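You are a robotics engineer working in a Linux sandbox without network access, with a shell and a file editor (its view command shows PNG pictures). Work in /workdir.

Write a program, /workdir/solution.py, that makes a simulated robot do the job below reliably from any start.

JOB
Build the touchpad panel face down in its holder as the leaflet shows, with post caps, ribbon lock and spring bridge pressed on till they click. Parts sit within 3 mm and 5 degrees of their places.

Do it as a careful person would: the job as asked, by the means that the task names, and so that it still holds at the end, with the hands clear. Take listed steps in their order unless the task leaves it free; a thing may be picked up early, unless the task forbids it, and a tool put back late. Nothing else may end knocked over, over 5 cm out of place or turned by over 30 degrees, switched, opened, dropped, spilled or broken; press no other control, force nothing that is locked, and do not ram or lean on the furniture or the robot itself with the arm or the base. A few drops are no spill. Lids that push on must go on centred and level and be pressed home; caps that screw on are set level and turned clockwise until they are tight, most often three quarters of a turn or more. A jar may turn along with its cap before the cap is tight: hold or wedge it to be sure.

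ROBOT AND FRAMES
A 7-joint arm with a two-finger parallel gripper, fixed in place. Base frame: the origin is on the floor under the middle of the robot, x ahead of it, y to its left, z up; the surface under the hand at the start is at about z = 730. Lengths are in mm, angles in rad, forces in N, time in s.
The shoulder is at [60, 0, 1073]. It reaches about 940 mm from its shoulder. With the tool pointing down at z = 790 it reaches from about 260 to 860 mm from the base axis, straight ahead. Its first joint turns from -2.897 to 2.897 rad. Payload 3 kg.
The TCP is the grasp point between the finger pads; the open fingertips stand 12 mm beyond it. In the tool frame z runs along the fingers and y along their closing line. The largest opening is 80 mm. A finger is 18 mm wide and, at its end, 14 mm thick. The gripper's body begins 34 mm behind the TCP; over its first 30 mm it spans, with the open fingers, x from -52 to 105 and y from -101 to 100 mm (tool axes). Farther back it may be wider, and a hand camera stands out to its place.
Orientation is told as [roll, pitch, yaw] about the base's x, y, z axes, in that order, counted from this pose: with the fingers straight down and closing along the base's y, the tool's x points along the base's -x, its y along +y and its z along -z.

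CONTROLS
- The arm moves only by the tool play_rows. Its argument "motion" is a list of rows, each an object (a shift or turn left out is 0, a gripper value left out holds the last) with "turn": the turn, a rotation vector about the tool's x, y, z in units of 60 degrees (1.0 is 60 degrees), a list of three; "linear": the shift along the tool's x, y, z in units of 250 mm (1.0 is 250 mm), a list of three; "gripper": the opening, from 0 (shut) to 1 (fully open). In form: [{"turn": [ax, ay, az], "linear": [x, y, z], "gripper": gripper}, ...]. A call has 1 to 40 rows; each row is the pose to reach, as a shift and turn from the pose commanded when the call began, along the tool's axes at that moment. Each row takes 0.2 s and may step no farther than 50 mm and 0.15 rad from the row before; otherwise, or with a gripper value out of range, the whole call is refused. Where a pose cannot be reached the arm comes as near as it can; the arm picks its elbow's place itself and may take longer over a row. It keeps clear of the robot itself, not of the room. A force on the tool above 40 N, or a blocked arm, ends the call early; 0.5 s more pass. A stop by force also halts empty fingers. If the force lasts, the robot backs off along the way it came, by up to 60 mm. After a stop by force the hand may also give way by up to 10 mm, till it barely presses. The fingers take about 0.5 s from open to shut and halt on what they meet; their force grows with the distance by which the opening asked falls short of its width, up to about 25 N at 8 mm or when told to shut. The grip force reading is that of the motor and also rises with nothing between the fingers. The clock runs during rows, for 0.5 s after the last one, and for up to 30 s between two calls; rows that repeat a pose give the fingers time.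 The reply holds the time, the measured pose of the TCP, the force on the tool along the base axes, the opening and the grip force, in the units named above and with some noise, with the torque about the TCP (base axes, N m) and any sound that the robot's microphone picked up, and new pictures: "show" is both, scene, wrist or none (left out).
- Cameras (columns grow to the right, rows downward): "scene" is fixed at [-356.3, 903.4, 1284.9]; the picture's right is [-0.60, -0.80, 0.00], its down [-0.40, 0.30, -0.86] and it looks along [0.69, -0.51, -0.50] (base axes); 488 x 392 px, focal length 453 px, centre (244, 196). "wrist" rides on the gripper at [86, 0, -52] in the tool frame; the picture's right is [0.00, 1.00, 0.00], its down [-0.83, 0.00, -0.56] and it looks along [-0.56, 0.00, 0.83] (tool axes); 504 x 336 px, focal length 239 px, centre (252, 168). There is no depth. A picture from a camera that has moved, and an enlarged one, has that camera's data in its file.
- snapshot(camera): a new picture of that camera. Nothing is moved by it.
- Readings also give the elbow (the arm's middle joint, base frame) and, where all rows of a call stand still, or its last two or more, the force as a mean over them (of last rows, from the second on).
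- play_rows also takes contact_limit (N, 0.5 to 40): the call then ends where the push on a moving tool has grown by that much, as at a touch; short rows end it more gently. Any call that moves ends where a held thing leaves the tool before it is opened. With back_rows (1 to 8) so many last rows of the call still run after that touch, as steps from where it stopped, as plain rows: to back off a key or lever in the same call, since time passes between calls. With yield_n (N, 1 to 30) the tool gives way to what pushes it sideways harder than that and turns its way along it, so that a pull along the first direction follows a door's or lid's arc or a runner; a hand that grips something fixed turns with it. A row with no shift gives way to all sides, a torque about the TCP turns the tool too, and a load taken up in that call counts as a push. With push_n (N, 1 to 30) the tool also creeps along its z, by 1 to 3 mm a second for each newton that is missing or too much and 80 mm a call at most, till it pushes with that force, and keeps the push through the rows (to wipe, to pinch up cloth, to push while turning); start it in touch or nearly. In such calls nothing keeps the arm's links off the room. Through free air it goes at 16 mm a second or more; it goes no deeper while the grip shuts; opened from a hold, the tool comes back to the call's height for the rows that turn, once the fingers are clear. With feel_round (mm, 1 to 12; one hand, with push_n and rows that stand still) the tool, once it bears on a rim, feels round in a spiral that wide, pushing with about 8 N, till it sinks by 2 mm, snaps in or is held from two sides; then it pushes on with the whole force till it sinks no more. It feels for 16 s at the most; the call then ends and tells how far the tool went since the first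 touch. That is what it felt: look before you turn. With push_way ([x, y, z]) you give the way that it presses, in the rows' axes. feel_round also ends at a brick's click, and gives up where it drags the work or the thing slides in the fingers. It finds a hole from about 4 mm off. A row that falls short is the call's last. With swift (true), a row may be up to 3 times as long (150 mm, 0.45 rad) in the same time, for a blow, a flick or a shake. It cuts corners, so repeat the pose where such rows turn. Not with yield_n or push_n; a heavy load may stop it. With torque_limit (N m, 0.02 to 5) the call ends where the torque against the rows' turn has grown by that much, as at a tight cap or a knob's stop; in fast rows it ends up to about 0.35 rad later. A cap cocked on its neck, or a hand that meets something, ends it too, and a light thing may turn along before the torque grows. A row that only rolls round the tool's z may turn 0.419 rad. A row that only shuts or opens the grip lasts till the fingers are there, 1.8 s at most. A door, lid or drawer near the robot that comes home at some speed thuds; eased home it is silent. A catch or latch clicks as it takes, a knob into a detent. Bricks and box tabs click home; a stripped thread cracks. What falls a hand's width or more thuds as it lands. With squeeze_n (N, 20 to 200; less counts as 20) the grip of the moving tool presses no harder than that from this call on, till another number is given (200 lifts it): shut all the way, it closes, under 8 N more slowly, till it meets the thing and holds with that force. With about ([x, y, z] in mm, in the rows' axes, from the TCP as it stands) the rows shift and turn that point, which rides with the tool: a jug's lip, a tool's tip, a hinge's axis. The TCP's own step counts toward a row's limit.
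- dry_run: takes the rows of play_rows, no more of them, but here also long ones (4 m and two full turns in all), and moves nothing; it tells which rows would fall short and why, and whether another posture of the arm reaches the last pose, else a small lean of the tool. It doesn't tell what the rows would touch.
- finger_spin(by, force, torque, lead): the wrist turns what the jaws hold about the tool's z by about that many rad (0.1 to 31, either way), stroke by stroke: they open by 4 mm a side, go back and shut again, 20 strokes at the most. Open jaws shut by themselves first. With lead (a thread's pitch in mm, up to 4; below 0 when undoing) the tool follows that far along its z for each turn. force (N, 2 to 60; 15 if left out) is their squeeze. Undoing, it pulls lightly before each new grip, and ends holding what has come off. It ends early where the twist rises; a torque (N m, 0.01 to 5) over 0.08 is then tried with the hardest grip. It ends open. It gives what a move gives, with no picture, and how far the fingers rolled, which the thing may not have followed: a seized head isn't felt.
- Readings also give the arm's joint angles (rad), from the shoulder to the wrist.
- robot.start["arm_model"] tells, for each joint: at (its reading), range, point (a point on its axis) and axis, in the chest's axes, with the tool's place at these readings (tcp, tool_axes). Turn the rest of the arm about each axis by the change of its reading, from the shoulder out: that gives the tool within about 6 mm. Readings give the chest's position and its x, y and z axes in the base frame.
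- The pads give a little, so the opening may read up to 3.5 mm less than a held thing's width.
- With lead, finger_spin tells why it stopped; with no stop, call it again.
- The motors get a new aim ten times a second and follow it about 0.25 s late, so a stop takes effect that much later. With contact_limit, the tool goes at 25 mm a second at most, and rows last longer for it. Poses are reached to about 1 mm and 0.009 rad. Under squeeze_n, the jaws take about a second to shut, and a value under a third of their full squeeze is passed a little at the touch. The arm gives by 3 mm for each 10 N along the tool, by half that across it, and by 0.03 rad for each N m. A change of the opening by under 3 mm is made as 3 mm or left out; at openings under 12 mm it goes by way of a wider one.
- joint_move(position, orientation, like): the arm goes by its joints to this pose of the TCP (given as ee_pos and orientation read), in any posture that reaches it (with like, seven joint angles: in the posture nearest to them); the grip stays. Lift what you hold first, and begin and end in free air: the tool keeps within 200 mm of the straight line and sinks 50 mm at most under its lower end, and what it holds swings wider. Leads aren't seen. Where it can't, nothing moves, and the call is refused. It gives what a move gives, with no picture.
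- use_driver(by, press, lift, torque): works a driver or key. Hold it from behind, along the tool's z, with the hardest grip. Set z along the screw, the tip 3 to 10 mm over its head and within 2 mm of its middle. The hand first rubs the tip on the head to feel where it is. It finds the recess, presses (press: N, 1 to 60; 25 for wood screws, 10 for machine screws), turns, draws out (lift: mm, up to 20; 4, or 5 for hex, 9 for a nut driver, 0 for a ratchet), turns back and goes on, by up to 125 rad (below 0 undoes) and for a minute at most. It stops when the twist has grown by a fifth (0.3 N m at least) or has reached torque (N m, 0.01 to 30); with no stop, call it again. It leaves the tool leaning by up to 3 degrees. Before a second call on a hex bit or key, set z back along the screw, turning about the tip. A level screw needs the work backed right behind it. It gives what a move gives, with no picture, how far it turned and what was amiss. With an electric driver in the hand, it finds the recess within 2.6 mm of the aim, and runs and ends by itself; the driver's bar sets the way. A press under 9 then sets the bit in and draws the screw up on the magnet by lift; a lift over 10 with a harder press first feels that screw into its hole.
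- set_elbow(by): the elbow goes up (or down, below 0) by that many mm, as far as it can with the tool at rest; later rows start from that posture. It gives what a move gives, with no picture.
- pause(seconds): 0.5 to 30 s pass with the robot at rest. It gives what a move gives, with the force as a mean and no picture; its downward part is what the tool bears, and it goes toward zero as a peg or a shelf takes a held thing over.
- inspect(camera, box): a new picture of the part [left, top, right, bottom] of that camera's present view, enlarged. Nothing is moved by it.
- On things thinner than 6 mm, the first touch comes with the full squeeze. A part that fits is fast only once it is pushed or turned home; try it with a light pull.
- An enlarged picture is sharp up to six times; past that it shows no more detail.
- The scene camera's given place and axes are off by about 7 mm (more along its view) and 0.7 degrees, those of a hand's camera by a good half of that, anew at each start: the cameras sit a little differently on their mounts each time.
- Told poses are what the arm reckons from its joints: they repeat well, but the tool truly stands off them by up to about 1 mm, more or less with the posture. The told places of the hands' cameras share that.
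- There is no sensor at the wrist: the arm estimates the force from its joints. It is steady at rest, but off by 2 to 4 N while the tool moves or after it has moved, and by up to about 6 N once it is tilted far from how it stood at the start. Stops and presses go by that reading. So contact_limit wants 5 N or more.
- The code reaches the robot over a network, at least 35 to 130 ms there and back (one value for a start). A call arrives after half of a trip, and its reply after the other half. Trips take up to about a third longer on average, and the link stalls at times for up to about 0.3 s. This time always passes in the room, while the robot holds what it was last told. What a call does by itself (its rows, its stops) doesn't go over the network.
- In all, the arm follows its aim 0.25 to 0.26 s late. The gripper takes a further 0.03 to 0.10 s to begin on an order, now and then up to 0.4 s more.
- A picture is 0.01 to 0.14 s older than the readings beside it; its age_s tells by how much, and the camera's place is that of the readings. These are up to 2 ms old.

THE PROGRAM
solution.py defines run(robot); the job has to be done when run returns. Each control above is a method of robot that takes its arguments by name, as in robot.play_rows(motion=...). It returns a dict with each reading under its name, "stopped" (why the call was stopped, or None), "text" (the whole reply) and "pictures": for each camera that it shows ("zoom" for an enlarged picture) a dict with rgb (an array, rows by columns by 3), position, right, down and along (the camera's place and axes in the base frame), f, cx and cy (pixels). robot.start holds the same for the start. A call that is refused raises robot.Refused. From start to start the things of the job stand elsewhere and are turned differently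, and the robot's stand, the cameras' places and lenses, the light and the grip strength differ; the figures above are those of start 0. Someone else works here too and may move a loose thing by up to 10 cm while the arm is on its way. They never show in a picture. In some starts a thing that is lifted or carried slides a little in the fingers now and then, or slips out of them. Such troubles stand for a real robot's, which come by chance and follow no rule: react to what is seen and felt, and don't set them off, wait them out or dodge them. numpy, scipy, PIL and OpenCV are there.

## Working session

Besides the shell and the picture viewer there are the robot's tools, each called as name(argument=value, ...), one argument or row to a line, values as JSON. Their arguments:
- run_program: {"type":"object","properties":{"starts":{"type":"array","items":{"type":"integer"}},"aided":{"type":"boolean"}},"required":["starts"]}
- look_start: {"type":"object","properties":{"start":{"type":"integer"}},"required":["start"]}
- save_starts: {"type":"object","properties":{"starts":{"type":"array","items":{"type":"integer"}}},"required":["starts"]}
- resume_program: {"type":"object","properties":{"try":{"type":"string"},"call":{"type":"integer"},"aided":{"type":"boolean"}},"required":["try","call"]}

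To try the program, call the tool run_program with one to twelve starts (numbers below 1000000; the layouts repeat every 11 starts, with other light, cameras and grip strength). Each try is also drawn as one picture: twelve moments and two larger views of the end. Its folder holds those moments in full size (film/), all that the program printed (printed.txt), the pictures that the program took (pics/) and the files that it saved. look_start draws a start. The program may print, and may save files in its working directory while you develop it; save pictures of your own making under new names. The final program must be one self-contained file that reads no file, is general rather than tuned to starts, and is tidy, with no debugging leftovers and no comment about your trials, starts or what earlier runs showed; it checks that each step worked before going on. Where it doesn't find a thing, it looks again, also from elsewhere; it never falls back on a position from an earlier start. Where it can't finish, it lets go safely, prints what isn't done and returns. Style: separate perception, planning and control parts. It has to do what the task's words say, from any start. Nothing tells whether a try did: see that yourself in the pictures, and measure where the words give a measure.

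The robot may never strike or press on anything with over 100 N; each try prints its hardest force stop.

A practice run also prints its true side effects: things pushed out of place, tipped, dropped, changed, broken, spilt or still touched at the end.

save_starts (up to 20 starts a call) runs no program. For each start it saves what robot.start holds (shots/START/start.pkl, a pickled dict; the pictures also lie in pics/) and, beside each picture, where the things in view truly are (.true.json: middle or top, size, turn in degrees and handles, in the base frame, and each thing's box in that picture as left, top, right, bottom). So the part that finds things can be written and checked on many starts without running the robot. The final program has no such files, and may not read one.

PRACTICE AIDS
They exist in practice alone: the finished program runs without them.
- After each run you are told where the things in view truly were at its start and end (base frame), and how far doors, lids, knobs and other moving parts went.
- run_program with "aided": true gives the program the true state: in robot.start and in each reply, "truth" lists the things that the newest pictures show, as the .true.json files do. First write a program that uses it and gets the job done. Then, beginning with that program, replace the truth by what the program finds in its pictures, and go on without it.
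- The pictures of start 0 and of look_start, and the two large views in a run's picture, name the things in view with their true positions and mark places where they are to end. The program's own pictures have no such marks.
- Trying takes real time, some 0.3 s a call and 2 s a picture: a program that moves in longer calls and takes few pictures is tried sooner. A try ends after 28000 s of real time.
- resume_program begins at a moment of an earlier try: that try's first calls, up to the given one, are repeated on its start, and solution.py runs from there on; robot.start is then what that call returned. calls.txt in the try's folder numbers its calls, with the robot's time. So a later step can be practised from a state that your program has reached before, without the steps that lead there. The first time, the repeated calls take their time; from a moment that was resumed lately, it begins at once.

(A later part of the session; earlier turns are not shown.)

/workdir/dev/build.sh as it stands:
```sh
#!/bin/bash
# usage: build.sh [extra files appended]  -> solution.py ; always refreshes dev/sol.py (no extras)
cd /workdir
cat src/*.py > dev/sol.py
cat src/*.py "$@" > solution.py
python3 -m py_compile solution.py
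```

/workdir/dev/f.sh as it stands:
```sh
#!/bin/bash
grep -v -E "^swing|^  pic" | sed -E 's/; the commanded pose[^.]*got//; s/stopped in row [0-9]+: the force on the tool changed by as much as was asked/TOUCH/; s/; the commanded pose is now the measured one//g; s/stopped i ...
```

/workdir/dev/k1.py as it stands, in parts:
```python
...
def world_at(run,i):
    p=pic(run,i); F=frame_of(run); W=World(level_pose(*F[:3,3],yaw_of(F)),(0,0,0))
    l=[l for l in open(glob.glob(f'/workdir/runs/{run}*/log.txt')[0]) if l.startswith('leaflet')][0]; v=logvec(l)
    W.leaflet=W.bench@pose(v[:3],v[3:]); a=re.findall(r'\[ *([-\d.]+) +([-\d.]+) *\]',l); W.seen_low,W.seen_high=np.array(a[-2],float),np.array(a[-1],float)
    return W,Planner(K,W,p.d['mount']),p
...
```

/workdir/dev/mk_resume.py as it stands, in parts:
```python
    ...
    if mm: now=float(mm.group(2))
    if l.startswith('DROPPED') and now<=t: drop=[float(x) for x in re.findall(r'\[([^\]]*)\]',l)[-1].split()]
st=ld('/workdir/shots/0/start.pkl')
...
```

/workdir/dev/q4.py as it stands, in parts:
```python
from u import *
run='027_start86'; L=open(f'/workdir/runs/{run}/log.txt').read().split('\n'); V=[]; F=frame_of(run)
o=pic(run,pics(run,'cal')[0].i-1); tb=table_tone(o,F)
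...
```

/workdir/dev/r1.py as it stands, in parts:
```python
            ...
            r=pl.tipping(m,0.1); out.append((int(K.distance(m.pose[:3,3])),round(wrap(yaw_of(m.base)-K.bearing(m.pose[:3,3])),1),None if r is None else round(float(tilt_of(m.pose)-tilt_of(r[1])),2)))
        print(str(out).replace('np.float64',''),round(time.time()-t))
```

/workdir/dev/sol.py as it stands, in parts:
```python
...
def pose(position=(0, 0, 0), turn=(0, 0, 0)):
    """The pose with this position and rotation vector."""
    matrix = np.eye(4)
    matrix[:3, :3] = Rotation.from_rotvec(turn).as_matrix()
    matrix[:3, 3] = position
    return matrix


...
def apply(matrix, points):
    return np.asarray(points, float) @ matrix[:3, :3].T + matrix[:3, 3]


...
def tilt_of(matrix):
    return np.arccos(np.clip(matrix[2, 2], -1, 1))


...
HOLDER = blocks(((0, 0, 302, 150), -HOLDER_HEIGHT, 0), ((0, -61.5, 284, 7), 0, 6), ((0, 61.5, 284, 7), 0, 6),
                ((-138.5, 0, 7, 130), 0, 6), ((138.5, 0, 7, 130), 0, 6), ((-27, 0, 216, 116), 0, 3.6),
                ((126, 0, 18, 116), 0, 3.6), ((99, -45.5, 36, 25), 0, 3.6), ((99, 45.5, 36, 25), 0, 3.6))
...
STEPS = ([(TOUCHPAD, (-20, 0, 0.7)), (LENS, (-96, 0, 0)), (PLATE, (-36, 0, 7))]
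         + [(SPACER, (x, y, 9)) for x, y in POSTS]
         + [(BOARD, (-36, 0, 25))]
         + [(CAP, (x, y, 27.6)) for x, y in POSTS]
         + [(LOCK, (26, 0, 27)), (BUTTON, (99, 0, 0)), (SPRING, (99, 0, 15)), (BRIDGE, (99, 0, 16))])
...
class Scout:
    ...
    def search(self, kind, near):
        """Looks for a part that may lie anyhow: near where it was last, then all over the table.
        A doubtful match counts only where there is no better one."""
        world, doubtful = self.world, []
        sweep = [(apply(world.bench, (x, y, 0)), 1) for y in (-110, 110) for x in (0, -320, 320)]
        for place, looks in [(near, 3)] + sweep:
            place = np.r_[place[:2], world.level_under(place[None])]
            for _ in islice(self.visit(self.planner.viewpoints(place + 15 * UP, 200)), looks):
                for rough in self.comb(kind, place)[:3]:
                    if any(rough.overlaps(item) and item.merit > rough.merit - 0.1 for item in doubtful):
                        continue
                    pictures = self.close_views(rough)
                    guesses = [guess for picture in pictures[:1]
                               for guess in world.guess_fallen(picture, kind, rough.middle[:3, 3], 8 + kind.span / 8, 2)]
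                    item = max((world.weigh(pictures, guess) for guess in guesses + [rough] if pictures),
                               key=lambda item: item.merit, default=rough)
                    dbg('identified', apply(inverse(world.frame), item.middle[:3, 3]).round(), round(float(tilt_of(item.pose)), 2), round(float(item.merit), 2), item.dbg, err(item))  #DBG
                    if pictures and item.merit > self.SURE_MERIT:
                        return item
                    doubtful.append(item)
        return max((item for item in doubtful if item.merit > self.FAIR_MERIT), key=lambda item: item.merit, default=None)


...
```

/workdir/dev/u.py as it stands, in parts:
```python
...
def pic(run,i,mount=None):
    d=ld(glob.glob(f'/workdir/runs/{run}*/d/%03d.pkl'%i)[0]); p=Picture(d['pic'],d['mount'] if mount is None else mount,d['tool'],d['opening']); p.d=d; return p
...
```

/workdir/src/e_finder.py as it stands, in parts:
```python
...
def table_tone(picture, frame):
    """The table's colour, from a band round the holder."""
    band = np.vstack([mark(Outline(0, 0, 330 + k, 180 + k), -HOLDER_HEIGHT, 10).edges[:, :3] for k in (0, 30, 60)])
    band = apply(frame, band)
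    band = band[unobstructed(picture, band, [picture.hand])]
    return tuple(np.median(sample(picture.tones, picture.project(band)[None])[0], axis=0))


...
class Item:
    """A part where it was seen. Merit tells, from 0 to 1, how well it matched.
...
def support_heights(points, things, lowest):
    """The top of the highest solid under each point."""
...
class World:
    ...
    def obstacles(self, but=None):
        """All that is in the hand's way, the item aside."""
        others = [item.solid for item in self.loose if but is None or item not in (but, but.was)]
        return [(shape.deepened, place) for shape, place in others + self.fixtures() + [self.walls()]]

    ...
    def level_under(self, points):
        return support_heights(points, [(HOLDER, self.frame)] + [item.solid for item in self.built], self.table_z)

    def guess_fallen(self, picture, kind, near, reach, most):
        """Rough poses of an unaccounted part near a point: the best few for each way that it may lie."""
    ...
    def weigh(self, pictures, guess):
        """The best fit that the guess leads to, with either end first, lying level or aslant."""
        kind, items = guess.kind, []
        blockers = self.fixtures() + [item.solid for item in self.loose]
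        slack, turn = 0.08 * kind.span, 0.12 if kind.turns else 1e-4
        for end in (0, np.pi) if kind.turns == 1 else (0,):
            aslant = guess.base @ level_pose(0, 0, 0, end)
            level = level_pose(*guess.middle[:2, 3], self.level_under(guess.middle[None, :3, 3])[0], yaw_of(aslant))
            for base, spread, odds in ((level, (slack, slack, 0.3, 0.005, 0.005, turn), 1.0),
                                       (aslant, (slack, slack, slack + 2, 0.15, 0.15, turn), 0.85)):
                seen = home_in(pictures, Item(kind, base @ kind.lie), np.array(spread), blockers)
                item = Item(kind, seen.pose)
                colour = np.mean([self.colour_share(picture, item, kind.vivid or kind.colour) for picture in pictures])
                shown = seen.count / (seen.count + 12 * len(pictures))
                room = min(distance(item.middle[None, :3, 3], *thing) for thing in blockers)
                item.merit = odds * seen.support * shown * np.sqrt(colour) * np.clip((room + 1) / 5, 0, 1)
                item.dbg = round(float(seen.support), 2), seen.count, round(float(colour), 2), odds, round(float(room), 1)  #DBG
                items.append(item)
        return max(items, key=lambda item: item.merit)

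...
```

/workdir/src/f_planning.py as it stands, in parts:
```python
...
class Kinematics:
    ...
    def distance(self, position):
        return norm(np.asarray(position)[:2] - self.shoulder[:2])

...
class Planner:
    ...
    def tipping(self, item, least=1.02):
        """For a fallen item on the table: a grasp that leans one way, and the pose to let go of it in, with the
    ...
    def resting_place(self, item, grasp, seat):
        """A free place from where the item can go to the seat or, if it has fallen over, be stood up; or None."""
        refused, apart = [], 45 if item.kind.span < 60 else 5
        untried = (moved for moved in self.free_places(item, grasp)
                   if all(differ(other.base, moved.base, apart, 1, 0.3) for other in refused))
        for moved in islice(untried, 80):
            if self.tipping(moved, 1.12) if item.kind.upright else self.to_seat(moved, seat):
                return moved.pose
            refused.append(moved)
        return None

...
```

```bash
cd /workdir; python3 - <<'EOF'
import re
p='src/f_planning.py'; s=open(p).read()
s=s.replace("self.tipping(moved, 1.12)","self.tipping(moved, 1.07)"); open(p,'w').write(s)
p='src/e_finder.py'; s=open(p).read()
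s=s.replace("""        return support_heights(points, [(HOLDER, self.frame)] + [item.solid for item in self.built], self.table_z)
""","""        parts = [item.solid for item in self.built + self.loose]
        return support_heights(points, [(HOLDER, self.frame)] + parts, self.table_z)

    def misfit(self, item):
        \"\"\"How far the item sinks into what is round it, or floats free of it.\"\"\"
        skin = apply(item.pose, item.kind.shape.skin)
        return abs(min([skin[:, 2].min() - self.table_z] + [distance(skin, *thing, 9) for thing in self.obstacles()]))
""")
s=s.replace("""                item.merit = odds * seen.support * shown * np.sqrt(colour) * np.clip((room + 1) / 5, 0, 1)
                item.dbg = round(float(seen.support), 2), seen.count, round(float(colour), 2), odds, round(float(room), 1)  #DBG""",
"""                odds *= np.clip((room + 1) / 5, 0, 1) * np.clip(1.25 - self.misfit(item) / 10, 0.6, 1)
                item.merit = odds * seen.support * shown * np.sqrt(colour)
                item.dbg = round(float(seen.support), 2), seen.count, round(float(colour), 2), round(float(odds), 2), round(float(self.misfit(item)), 1)  #DBG""")
open(p,'w').write(s)
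EOF
cd dev; cat > r3.py <<'EOF'
# replay each 'identified' event offline
from k1 import *
KINDS={k.name:k for k,_ in STEPS}
def events(run):
    n=-1; last=[]; kind=None
    for l in open(glob.glob(f'/workdir/runs/{run}/log.txt')[0]):
        if l.startswith('STEP'): n+=1
        if l.startswith('  pic'):
            w=l.split(); last.append((int(w[1]),' '.join(w[2:])))
        if l.startswith('identified'):
            ids=[i for i,t in last[-2:] if t=='close']
            v=[float(x) for x in re.search(r'\[([^\]]*)\]',l).group(1).split()]
            yield n,ids,v,l.split(']',1)[1].strip()
for run in sys.argv[1:]:
    seen=set()
    for n,ids,v,l in events(run):
        key=(n,tuple(np.round(np.array(v)/8)))
        if key in seen or not ids: continue
        seen.add(key)
        W,pl,p=world_at(run,ids[0]); W.built=[Item(k,W.frame@pose(s)) for k,s in STEPS[:n]]
        W.table=table_tone(pic(run,1),W.frame)
        P=[pic(run,i) for i in ids]; kind=STEPS[n][0]; at=apply(W.frame,v)
        G=W.guess_fallen(P[0],kind,at,8+kind.span/8,2)
        if not G: print(run,kind.name,'no guess',l); continue
        it=max((W.weigh(P,g) for g in G),key=lambda i:i.merit)
        print(run[-3:],kind.name[:10],round(tilt_of(it.pose),2),round(it.merit,2),it.dbg,'| was',re.sub(r'[()]','',l)[:75],flush=True)
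EOF
python3 r3.py 028_start94 028_start92 028_start93 028_start95 > r3a.txt 2>&1 & sleep 3; python3 r3.py 028_start97 028_start98 028_start99 028_start101 > r3b.txt 2>&1; wait; cat r3a.txt r3b.txt | sed 's/np.float64//g' | cut -c1-170
```

```text
t94 display le 3.13 0.59 (0.68, 353, 0.86, 1.0, 0.6) | was 0.01 0.66 0.9, 296, 0.88, 0.85, 35.2 T-0.3 -0.0 4.7 yaw -0 tilt 180
t94 display le 3.13 0.64 (0.74, 353, 0.86, 1.0, 0.5) | was 0.01 0.68 0.92, 296, 0.87, 0.85, 28.5 T-0.0 -0.4 4.7 yaw -0 tilt 180
t92 grey space 0.0 0.69 (0.8, 224, 0.91, 1.0, 0.2) | was 0.0 0.69 0.8, 224, 0.91, 1.0, 23.9 T0.8 0.4 0.4 yaw 0 tilt 0
t92 post cap 1.57 0.58 (0.72, 170, 0.82, 1.0, 0.0) | was 1.57 0.57 0.72, 170, 0.82, 1.0, 7.0 T-0.0 -0.4 0.8 yaw 90 tilt 90
t92 post cap 1.57 0.59 (0.72, 179, 0.87, 1.0, 0.1) | was 1.57 0.58 0.71, 178, 0.87, 1.0, 55.1 T0.4 -0.2 0.1 yaw 90 tilt 90
t92 door butto 2.59 0.49 (0.96, 228, 0.91, 0.59, 5.5) | was 2.59 0.69 0.95, 228, 0.91, 0.85, 4.7 T-2.3 -4.5 8.1 yaw -0 tilt 32
t92 door butto 2.4 0.3 (0.43, 182, 0.6, 1.0, 0.2) | was 2.4 0.37 0.65, 161, 0.43, 1.0, 8.4 T29.8 -56.1 3.6 yaw 90 tilt 32
t92 door butto 2.4 0.32 (0.47, 178, 0.59, 1.0, 0.2) | was 0.58 0.27 0.52, 269, 0.44, 0.85, 11.3 T26.6 -55.5 1.4 yaw -85 tilt 32
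t92 door butto 0.56 0.64 (0.84, 393, 0.91, 0.85, 0.4) | was 0.56 0.64 0.84, 393, 0.91, 0.85, 13.1 T0.6 -0.3 0.0 yaw -0 tilt 32
t92 door butto 0.0 0.72 (0.81, 392, 0.89, 1.0, 0.1) | was 0.0 0.72 0.81, 392, 0.89, 1.0, 45.1 T-0.1 -0.0 0.5 yaw 0 tilt 0
t92 spring bri 1.57 0.61 (0.89, 333, 0.53, 1.0, 0.3) | was 1.57 0.61 0.89, 333, 0.53, 1.0, 60.0 T0.4 -0.1 0.7 yaw -175 tilt 90
t92 spring bri 1.57 0.66 (0.88, 322, 0.64, 1.0, 0.3) | was 1.57 0.66 0.88, 322, 0.64, 1.0, 60.0 T-0.2 -0.5 0.8 yaw -175 tilt 90
t92 spring bri 0.0 0.75 (0.87, 307, 0.86, 1.0, 0.4) | was 0.0 0.74 0.86, 307, 0.86, 1.0, 60.0 T0.5 -0.2 0.7 yaw 0 tilt 0
t93 touchpad 0.25 0.7 (0.96, 412, 0.83, 0.85, 0.4) | was 0.25 0.7 0.96, 412, 0.83, 0.85, 26.4 T0.3 -0.1 1.1 yaw -0 tilt 15
t93 touchpad 0.0 0.85 (0.98, 425, 0.84, 1.0, 0.1) | was 0.0 0.85 0.98, 425, 0.84, 1.0, 60.0 T0.3 -0.5 1.3 yaw 0 tilt 0
t93 display le 0.0 0.77 (0.89, 296, 0.89, 1.0, 0.6) | was 0.0 0.79 0.9, 296, 0.89, 1.0, 35.5 T0.9 0.3 2.1 yaw 0 tilt 0
t93 grey space 0.0 0.71 (0.85, 193, 0.86, 1.0, 0.1) | was 0.0 0.7 0.83, 218, 0.86, 1.0, 7.5 T0.2 0.2 1.8 yaw 0 tilt 0
t93 grey space 0.0 0.7 (0.83, 224, 0.86, 1.0, 0.1) | was 0.0 0.7 0.84, 224, 0.86, 1.0, 24.8 T0.3 -0.4 1.7 yaw 0 tilt 0
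t93 grey space 1.57 0.76 (0.92, 166, 0.9, 1.0, 0.1) | was 1.57 0.77 0.93, 166, 0.9, 1.0, 5.9 T0.7 -0.1 1.5 yaw 90 tilt 90
t93 grey space 1.57 0.71 (0.86, 177, 0.89, 1.0, 0.1) | was 1.57 0.73 0.88, 173, 0.89, 1.0, 60.0 T0.8 -0.5 1.4 yaw 91 tilt 90
t93 grey space 0.0 0.66 (0.77, 224, 0.9, 1.0, 0.1) | was 0.0 0.65 0.75, 224, 0.91, 1.0, 60.0 T0.7 0.1 1.7 yaw 0 tilt 180
t93 circuit bo 0.43 0.66 (0.95, 671, 0.72, 0.85, 0.8) | was 0.43 0.66 0.95, 671, 0.72, 0.85, 30.8 T0.6 0.7 1.1 yaw -0 tilt 25
t93 circuit bo 0.0 0.78 (0.96, 662, 0.72, 1.0, 0.3) | was 0.0 0.78 0.96, 662, 0.72, 1.0, 60.0 T0.3 1.0 1.2 yaw -0 tilt 0
t93 post cap 1.57 0.63 (0.77, 154, 0.92, 1.0, 0.3) | was 1.57 0.65 0.79, 154, 0.92, 1.0, 49.7 T0.4 0.0 1.1 yaw -90 tilt 90
t93 post cap 1.57 0.63 (0.76, 168, 0.91, 1.0, 0.7) | was 1.57 0.64 0.77, 168, 0.91, 1.0, 60.0 T0.6 -0.2 1.5 yaw -91 tilt 90
t93 post cap 0.0 0.76 (0.91, 179, 0.9, 1.0, 0.1) | was 0.0 0.77 0.92, 179, 0.9, 1.0, 60.0 T0.9 -0.3 1.4 yaw 0 tilt 0
t93 post cap 0.0 0.77 (0.92, 178, 0.91, 1.0, 0.1) | was 0.0 0.76 0.9, 178, 0.91, 1.0, 18.3 T1.1 0.1 1.6 yaw 0 tilt 0
t93 ribbon loc 1.57 0.18 (0.35, 311, 0.29, 1.0, 0.0) | was 0.02 0.19 0.41, 230, 0.27, 1.0, 7.1 T123.9 -57.5 -33.4 yaw -80 tilt 145
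t93 ribbon loc 0.4 0.26 (0.49, 186, 0.56, 0.78, 3.3) | was 2.52 0.7 0.96, 316, 0.85, 0.85, 10.6 T1.0 0.4 1.3 yaw 1 tilt 145
t93 ribbon loc 3.14 0.85 (0.97, 316, 0.89, 1.0, 0.1) | was 3.14 0.85 0.97, 316, 0.89, 1.0, 60.0 T0.8 0.2 1.6 yaw -0 tilt 180
t93 ribbon loc 1.57 0.82 (0.9, 290, 0.95, 1.0, 0.3) | was 1.57 0.82 0.9, 290, 0.96, 1.0, 60.0 T1.4 -0.6 1.8 yaw 0 tilt 90
t93 door butto 0.01 0.76 (0.84, 392, 0.91, 1.0, 0.5) | was 0.0 0.75 0.83, 392, 0.91, 1.0, 60.0 T0.1 -0.4 1.6 yaw -0 tilt 0
t95 touchpad 0.31 0.72 (0.98, 425, 0.83, 0.85, 0.7) | was 0.31 0.72 0.98, 425, 0.83, 0.85, 22.4 T-0.4 -1.1 -0.3 yaw -1 tilt 18
t95 touchpad 0.0 0.83 (0.97, 425, 0.82, 1.0, 0.2) | was 0.0 0.83 0.97, 425, 0.82, 1.0, 58.3 T-0.5 -1.1 -0.1 yaw -0 tilt 0
t95 display le 0.01 0.79 (0.92, 296, 0.87, 1.0, 0.3) | was 0.01 0.8 0.93, 296, 0.87, 1.0, 6.1 T0.1 -1.3 1.4 yaw 0 tilt 0
t95 backing pl 0.0 0.9 (1.0, 664, 0.87, 1.0, 0.5) | was 0.0 0.9 1.0, 664, 0.87, 1.0, 60.0 T0.0 -0.7 -0.1 yaw -0 tilt 0
t95 grey space 1.57 0.75 (0.9, 144, 0.95, 1.0, 0.4) | was 1.57 0.74 0.89, 144, 0.95, 1.0, 38.7 T0.1 -1.0 0.0 yaw 90 tilt 90
t95 grey space 1.57 0.79 (0.91, 175, 0.96, 1.0, 0.2) | was 1.57 0.77 0.9, 174, 0.96, 1.0, 60.0 T0.2 -0.5 -0.1 yaw 89 tilt 90
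t95 grey space 0.0 0.74 (0.91, 200, 0.84, 1.0, 0.1) | was 0.0 0.75 0.91, 194, 0.84, 1.0, 8.0 T0.3 -0.8 0.0 yaw 0 tilt 0
t95 grey space 0.0 0.69 (0.83, 224, 0.84, 1.0, 0.4) | was 0.0 0.7 0.85, 224, 0.84, 1.0, 29.0 T-0.4 -0.3 -0.2 yaw 0 tilt 0
t95 grey space 1.57 0.75 (0.89, 174, 0.92, 1.0, 0.3) | was 1.57 0.75 0.89, 173, 0.92, 1.0, 28.0 T0.2 -0.3 -0.0 yaw -90 tilt 90
t95 grey space 1.57 0.67 (0.8, 173, 0.9, 1.0, 0.3) | was 1.57 0.67 0.8, 173, 0.9, 1.0, 54.9 T0.2 -0.4 -0.0 yaw -90 tilt 90
t95 post cap 0.01 0.42 (0.84, 179, 0.89, 0.6, 5.5) | was 0.01 0.6 0.84, 179, 0.89, 0.85, 6.6 T-0.2 -0.7 0.1 yaw 0 tilt 0
t95 post cap 0.0 0.74 (0.89, 178, 0.91, 1.0, 0.2) | was 0.0 0.74 0.88, 178, 0.91, 1.0, 30.7 T-0.3 -0.4 -0.1 yaw 0 tilt 0
t95 door butto 0.0 0.72 (0.81, 392, 0.89, 1.0, 0.1) | was 0.0 0.72 0.81, 392, 0.89, 1.0, 45.7 T0.2 -1.2 -0.0 yaw -0 tilt 0
t95 button spr 0.0 0.65 (0.83, 190, 0.77, 1.0, 0.4) | was 0.0 0.65 0.83, 190, 0.77, 1.0, 18.0 T?
t97 touchpad 0.27 0.7 (0.97, 412, 0.82, 0.85, 0.4) | was 0.27 0.7 0.97, 412, 0.82, 0.85, 24.9 T-1.1 0.5 0.2 yaw -0 tilt 15
t97 touchpad 0.0 0.84 (0.98, 425, 0.83, 1.0, 0.1) | was 0.0 0.84 0.98, 425, 0.83, 1.0, 57.9 T0.2 0.2 0.8 yaw 0 tilt 0
t97 display le 0.0 0.8 (0.89, 283, 0.95, 1.0, 0.2) | was 0.0 0.8 0.89, 283, 0.95, 1.0, 27.6 T-0.0 0.5 1.1 yaw 0 tilt 0
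t97 backing pl 0.24 0.7 (0.98, 662, 0.76, 0.85, 0.6) | was 0.24 0.7 0.98, 662, 0.76, 0.85, 19.4 T-0.2 0.4 0.2 yaw 1 tilt 14
t97 backing pl 0.0 0.87 (1.0, 664, 0.82, 1.0, 0.1) | was 0.0 0.87 1.0, 664, 0.82, 1.0, 60.0 T-0.9 0.2 0.6 yaw -0 tilt 0
t97 post cap 1.6 0.54 (0.78, 180, 0.86, 0.85, 1.0) | was 1.6 0.55 0.79, 178, 0.86, 0.85, 42.0 T-0.8 0.1 1.6 yaw 90 tilt 90
t97 post cap 1.57 0.54 (0.66, 178, 0.85, 1.0, 0.1) | was 1.57 0.54 0.66, 178, 0.85, 1.0, 60.0 T-0.7 0.1 0.6 yaw 90 tilt 90
t97 post cap 0.0 0.72 (0.86, 178, 0.91, 1.0, 0.1) | was 0.0 0.73 0.87, 178, 0.92, 1.0, 44.5 T0.3 0.2 0.9 yaw 0 tilt 0
t97 ribbon loc 0.0 0.83 (0.91, 264, 0.99, 1.0, 0.1) | was 0.0 0.83 0.91, 264, 0.99, 1.0, 60.0 T0.7 0.4 1.1 yaw -0 tilt 0
t97 door butto 0.02 0.76 (0.9, 353, 0.83, 1.0, 1.8) | was 0.02 0.76 0.9, 352, 0.83, 1.0, 36.4 T-0.8 0.4 1.4 yaw 0 tilt 2
t97 button spr 0.0 0.62 (0.76, 191, 0.84, 1.0, 0.4) | was 0.0 0.63 0.77, 191, 0.85, 1.0, 60.0 T0.5 0.4 1.1 yaw 0 tilt 0
t98 display le 3.06 0.61 (0.83, 353, 0.91, 0.83, 2.8) | was 0.05 0.67 0.9, 296, 0.9, 0.85, 38.1 T-0.4 0.0 6.7 yaw 0 tilt 180
t98 display le 3.14 0.79 (0.86, 353, 0.95, 1.0, 0.6) | was 3.14 0.81 0.89, 353, 0.95, 1.0, 32.3 T-0.1 0.5 1.9 yaw -0 tilt 180
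t98 display le 0.0 0.89 (0.99, 250, 0.97, 1.0, 0.2) | was 0.0 0.89 0.99, 250, 0.97, 1.0, 54.6 T-0.0 0.3 1.5 yaw 0 tilt 0
t98 backing pl 0.0 0.91 (1.0, 664, 0.88, 1.0, 0.3) | was 0.0 0.9 1.0, 664, 0.88, 1.0, 60.0 T0.2 1.0 1.2 yaw 0 tilt 0
t98 grey space 0.0 0.62 (0.74, 224, 0.86, 1.0, 0.1) | was 0.0 0.63 0.75, 224, 0.86, 1.0, 26.9 T0.5 0.5 1.3 yaw 0 tilt 0
t98 grey space 1.57 0.77 (0.9, 183, 0.96, 1.0, 0.0) | was 1.57 0.77 0.9, 183, 0.96, 1.0, 6.0 T-0.1 0.5 1.9 yaw -90 tilt 90
t98 grey space 1.56 0.72 (0.83, 190, 0.95, 1.0, 0.2) | was 1.57 0.71 0.82, 190, 0.95, 1.0, 60.0 T0.1 0.9 1.4 yaw -91 tilt 90
t98 circuit bo 0.04 0.66 (0.93, 619, 0.74, 0.85, 0.8) | was 0.04 0.65 0.93, 619, 0.74, 0.85, 60.0 T-0.2 0.6 0.4 yaw 0 tilt 2
t98 circuit bo 0.0 0.79 (0.96, 662, 0.73, 1.0, 0.3) | was 0.0 0.79 0.96, 662, 0.73, 1.0, 60.0 T-0.5 0.6 1.1 yaw 0 tilt 0
t98 ribbon loc 0.0 0.8 (0.93, 213, 0.9, 1.0, 0.3) | was 0.0 0.8 0.93, 213, 0.9, 1.0, 6.5 T0.2 0.5 2.0 yaw 1 tilt 0
t98 ribbon loc 0.0 0.85 (1.0, 203, 0.9, 1.0, 0.2) | was 0.0 0.85 1.0, 203, 0.9, 1.0, 6.6 T0.1 0.3 2.0 yaw 0 tilt 0
t98 ribbon loc 0.0 0.83 (0.92, 264, 0.98, 1.0, 0.2) | was 0.0 0.85 0.94, 264, 0.98, 1.0, 48.0 T0.5 0.9 1.4 yaw 0 tilt 0
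t99 touchpad 0.0 0.76 (0.89, 421, 0.83, 1.0, 0.0) | was 0.0 0.77 0.89, 421, 0.83, 1.0, 15.6 T1.0 -1.1 0.4 yaw -1 tilt 0
t99 touchpad 0.0 0.84 (0.98, 424, 0.83, 1.0, 0.2) | was 0.0 0.84 0.98, 424, 0.83, 1.0, 60.0 T0.8 -0.6 0.1 yaw -1 tilt 0
t99 display le 0.01 0.65 (0.76, 296, 0.84, 1.0, 0.5) | was 0.01 0.65 0.77, 296, 0.84, 1.0, 60.0 T0.8 -0.4 0.6 yaw -1 tilt 0
t99 grey space 1.79 0.27 (0.41, 166, 0.81, 0.85, 0.6) | was 1.79 0.26 0.4, 164, 0.81, 0.85, 8.9 T20.3 -152.6 -8.1 yaw -62 tilt 0
t99 grey space 0.0 0.61 (0.72, 224, 0.88, 1.0, 0.3) | was 0.0 0.62 0.73, 224, 0.88, 1.0, 11.1 T1.5 0.1 0.3 yaw 0 tilt 180
t99 grey space 1.57 0.3 (0.44, 154, 0.71, 0.93, 3.2) | was 1.57 0.31 0.4, 186, 0.74, 1.0, 5.5 T-13.2 -1.8 2.0 yaw 90 tilt 0
t99 grey space 0.0 0.57 (0.76, 194, 0.71, 1.0, 0.3) | was 0.0 0.57 0.76, 194, 0.71, 1.0, 7.6 T0.7 -0.3 0.4 yaw 0 tilt 0
t99 grey space 1.57 0.16 (0.21, 107, 0.87, 1.0, 2.0) | was 2.02 0.23 0.37, 95, 0.85, 0.85, 5.7 T-56.2 32.0 10.8 yaw 21 tilt 180
t99 grey space 0.0 0.67 (0.79, 224, 0.86, 1.0, 0.4) | was 0.0 0.67 0.8, 224, 0.86, 1.0, 25.2 T1.4 -0.3 0.2 yaw 0 tilt 0
t99 post cap 0.0 0.7 (0.84, 178, 0.9, 1.0, 0.3) | was 0.0 0.7 0.84, 178, 0.9, 1.0, 38.3 T1.2 -0.6 0.4 yaw 0 tilt 0
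t99 post cap 0.0 0.51 (0.77, 120, 0.65, 1.0, 0.1) | was 0.0 0.51 0.77, 116, 0.65, 1.0, 5.9 T0.9 -0.1 0.6 yaw 0 tilt 0
t99 post cap 0.0 0.73 (0.87, 178, 0.91, 1.0, 0.3) | was 0.0 0.73 0.87, 178, 0.91, 1.0, 33.1 T1.0 -0.4 0.3 yaw 0 tilt 0
t99 ribbon loc 0.01 0.75 (0.99, 264, 0.94, 0.85, 0.9) | was 0.01 0.75 0.99, 264, 0.94, 0.85, 60.0 T1.2 -0.0 0.9 yaw -0 tilt 0
t99 door butto 0.0 0.7 (0.78, 392, 0.92, 1.0, 0.2) | was 0.0 0.69 0.77, 392, 0.92, 1.0, 60.0 T0.1 -1.1 0.4 yaw -1 tilt 0
t99 spring bri 1.57 0.25 (0.38, 240, 0.58, 0.96, 2.9) | was 0.24 0.5 1.0, 75, 0.61, 0.85, 8.0 T80.7 -106.6 21.1 yaw 2 tilt 0
t99 spring bri 0.0 0.72 (0.82, 313, 0.88, 1.0, 0.3) | was 0.0 0.73 0.83, 313, 0.88, 1.0, 60.0 T1.1 -1.0 0.1 yaw -0 tilt 0
101 grey space 1.58 0.74 (0.87, 143, 0.98, 1.0, 0.0) | was 1.57 0.74 0.87, 143, 0.98, 1.0, 54.1 T0.3 -0.5 0.5 yaw 90 tilt 90
101 grey space 0.0 0.69 (0.82, 224, 0.88, 1.0, 0.0) | was 0.0 0.69 0.82, 224, 0.88, 1.0, 34.4 T0.3 0.2 0.5 yaw 0 tilt 0
101 grey space 1.57 0.67 (0.81, 157, 0.9, 1.0, 0.2) | was 1.57 0.65 0.77, 190, 0.9, 1.0, 14.6 T-0.2 -0.9 0.9 yaw 89 tilt 90
101 post cap 0.0 0.75 (0.89, 179, 0.91, 1.0, 0.1) | was 0.0 0.75 0.89, 179, 0.91, 1.0, 33.3 T0.4 -0.1 0.6 yaw 0 tilt 0
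101 post cap 1.57 0.62 (0.74, 156, 0.93, 1.0, 0.4) | was 1.57 0.63 0.76, 156, 0.92, 1.0, 21.7 T-0.1 -0.5 0.4 yaw 91 tilt 87
101 button spr 0.0 0.58 (0.74, 190, 0.77, 1.0, 0.2) | was 0.0 0.6 0.77, 190, 0.77, 1.0, 20.7 T0.0 -0.7 0.7 yaw 0 tilt 0
101 spring bri 1.29 0.64 (0.84, 354, 0.93, 0.85, 0.3) | was 1.22 0.66 0.86, 318, 0.93, 0.85, 9.4 T0.1 -0.1 1.1 yaw 178 tilt 71
101 spring bri 1.57 0.33 (0.45, 241, 0.66, 1.0, 2.5) | was 0.0 0.38 0.53, 261, 0.62, 1.0, 5.8 T6.3 -73.6 -1.5 yaw 16 tilt 90
101 spring bri 1.57 0.65 (0.85, 330, 0.66, 1.0, 0.9) | was 1.57 0.65 0.85, 330, 0.66, 1.0, 60.0 T0.5 -0.8 0.7 yaw 6 tilt 90
101 spring bri 0.01 0.67 (0.77, 314, 0.87, 1.0, 0.0) | was 0.01 0.67 0.78, 314, 0.87, 1.0, 60.0 T0.5 -0.5 0.5 yaw -0 tilt 0
```

```bash
cd /workdir/dev; cat ../runs/028_start95/log.txt | ./f.sh 170 | awk '/INJECT post/{f=1} f' | grep -v -E "^(soft|stock|again|leaflet)" | head -9; awk '/INJECT post/{f=1} f' ../runs/028_start95/log.txt | grep close | head -2; cat n1.py
```

```text
INJECT post cap 0.59 168
DROPPED post cap None [125.619 -38.996  76.219]
FAIL the post cap slipped out of the fingers
combed [[219.0, -33.0, 4.0], 0.01, 0.54]
identified [219. -34.   6.] 0.01 0.6 0.84, 179, 0.89, 0.85, 6.6 T-0.2 -0.7 0.1 yaw 0 tilt 0
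recover [5.11, 0.0, -3.0, 0.0, 0.0, 0.0, 12.0], 2.1 False
take 973.8 [0.3 -0.1 0.3|-0.003 -0.001 -0.006] 12.9 32.1 None
set down [-0.1 0.5 0.5|0.005 -0.004 0.006] [220.   0.  -6.] 0.0
combed [[219.0, -1.0, 0.0], 0.0, 0.7]
  pic 122 close
  pic 123 close
from u import *
# usage: n1.py run i j k ... -> montage of raw pics
r=sys.argv[1]; L=[label(pic(r,int(i)).rgb[:,:,::-1],f'{i} '+pic(r,int(i)).d['tag']) for i in sys.argv[2:]]
L=[cv2.resize(l,(504,336)) for l in L]
montage(L,'a.png',3 if len(L)!=4 else 2)
```

```bash
cd /workdir; python3 - <<'EOF'
p='src/e_finder.py'; s=open(p).read()
s=s.replace("""        \"\"\"How far the item sinks into what is round it, or floats free of it.\"\"\"
        skin = apply(item.pose, item.kind.shape.skin)
        return abs(min([skin[:, 2].min() - self.table_z] + [distance(skin, *thing, 9) for thing in self.obstacles()]))
""","""        \"\"\"How far the item sinks into what is round it, or half as far as it floats free.\"\"\"
        skin = apply(item.pose, item.kind.shape.skin)
        free = min([skin[:, 2].min() - self.table_z] + [distance(skin, *thing, 15) for thing in self.obstacles()])
        return max(-free, free / 2)
""")
open(p,'w').write(s)
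EOF
dev/build.sh dev/x_log.py
```

```text
(no output)
```

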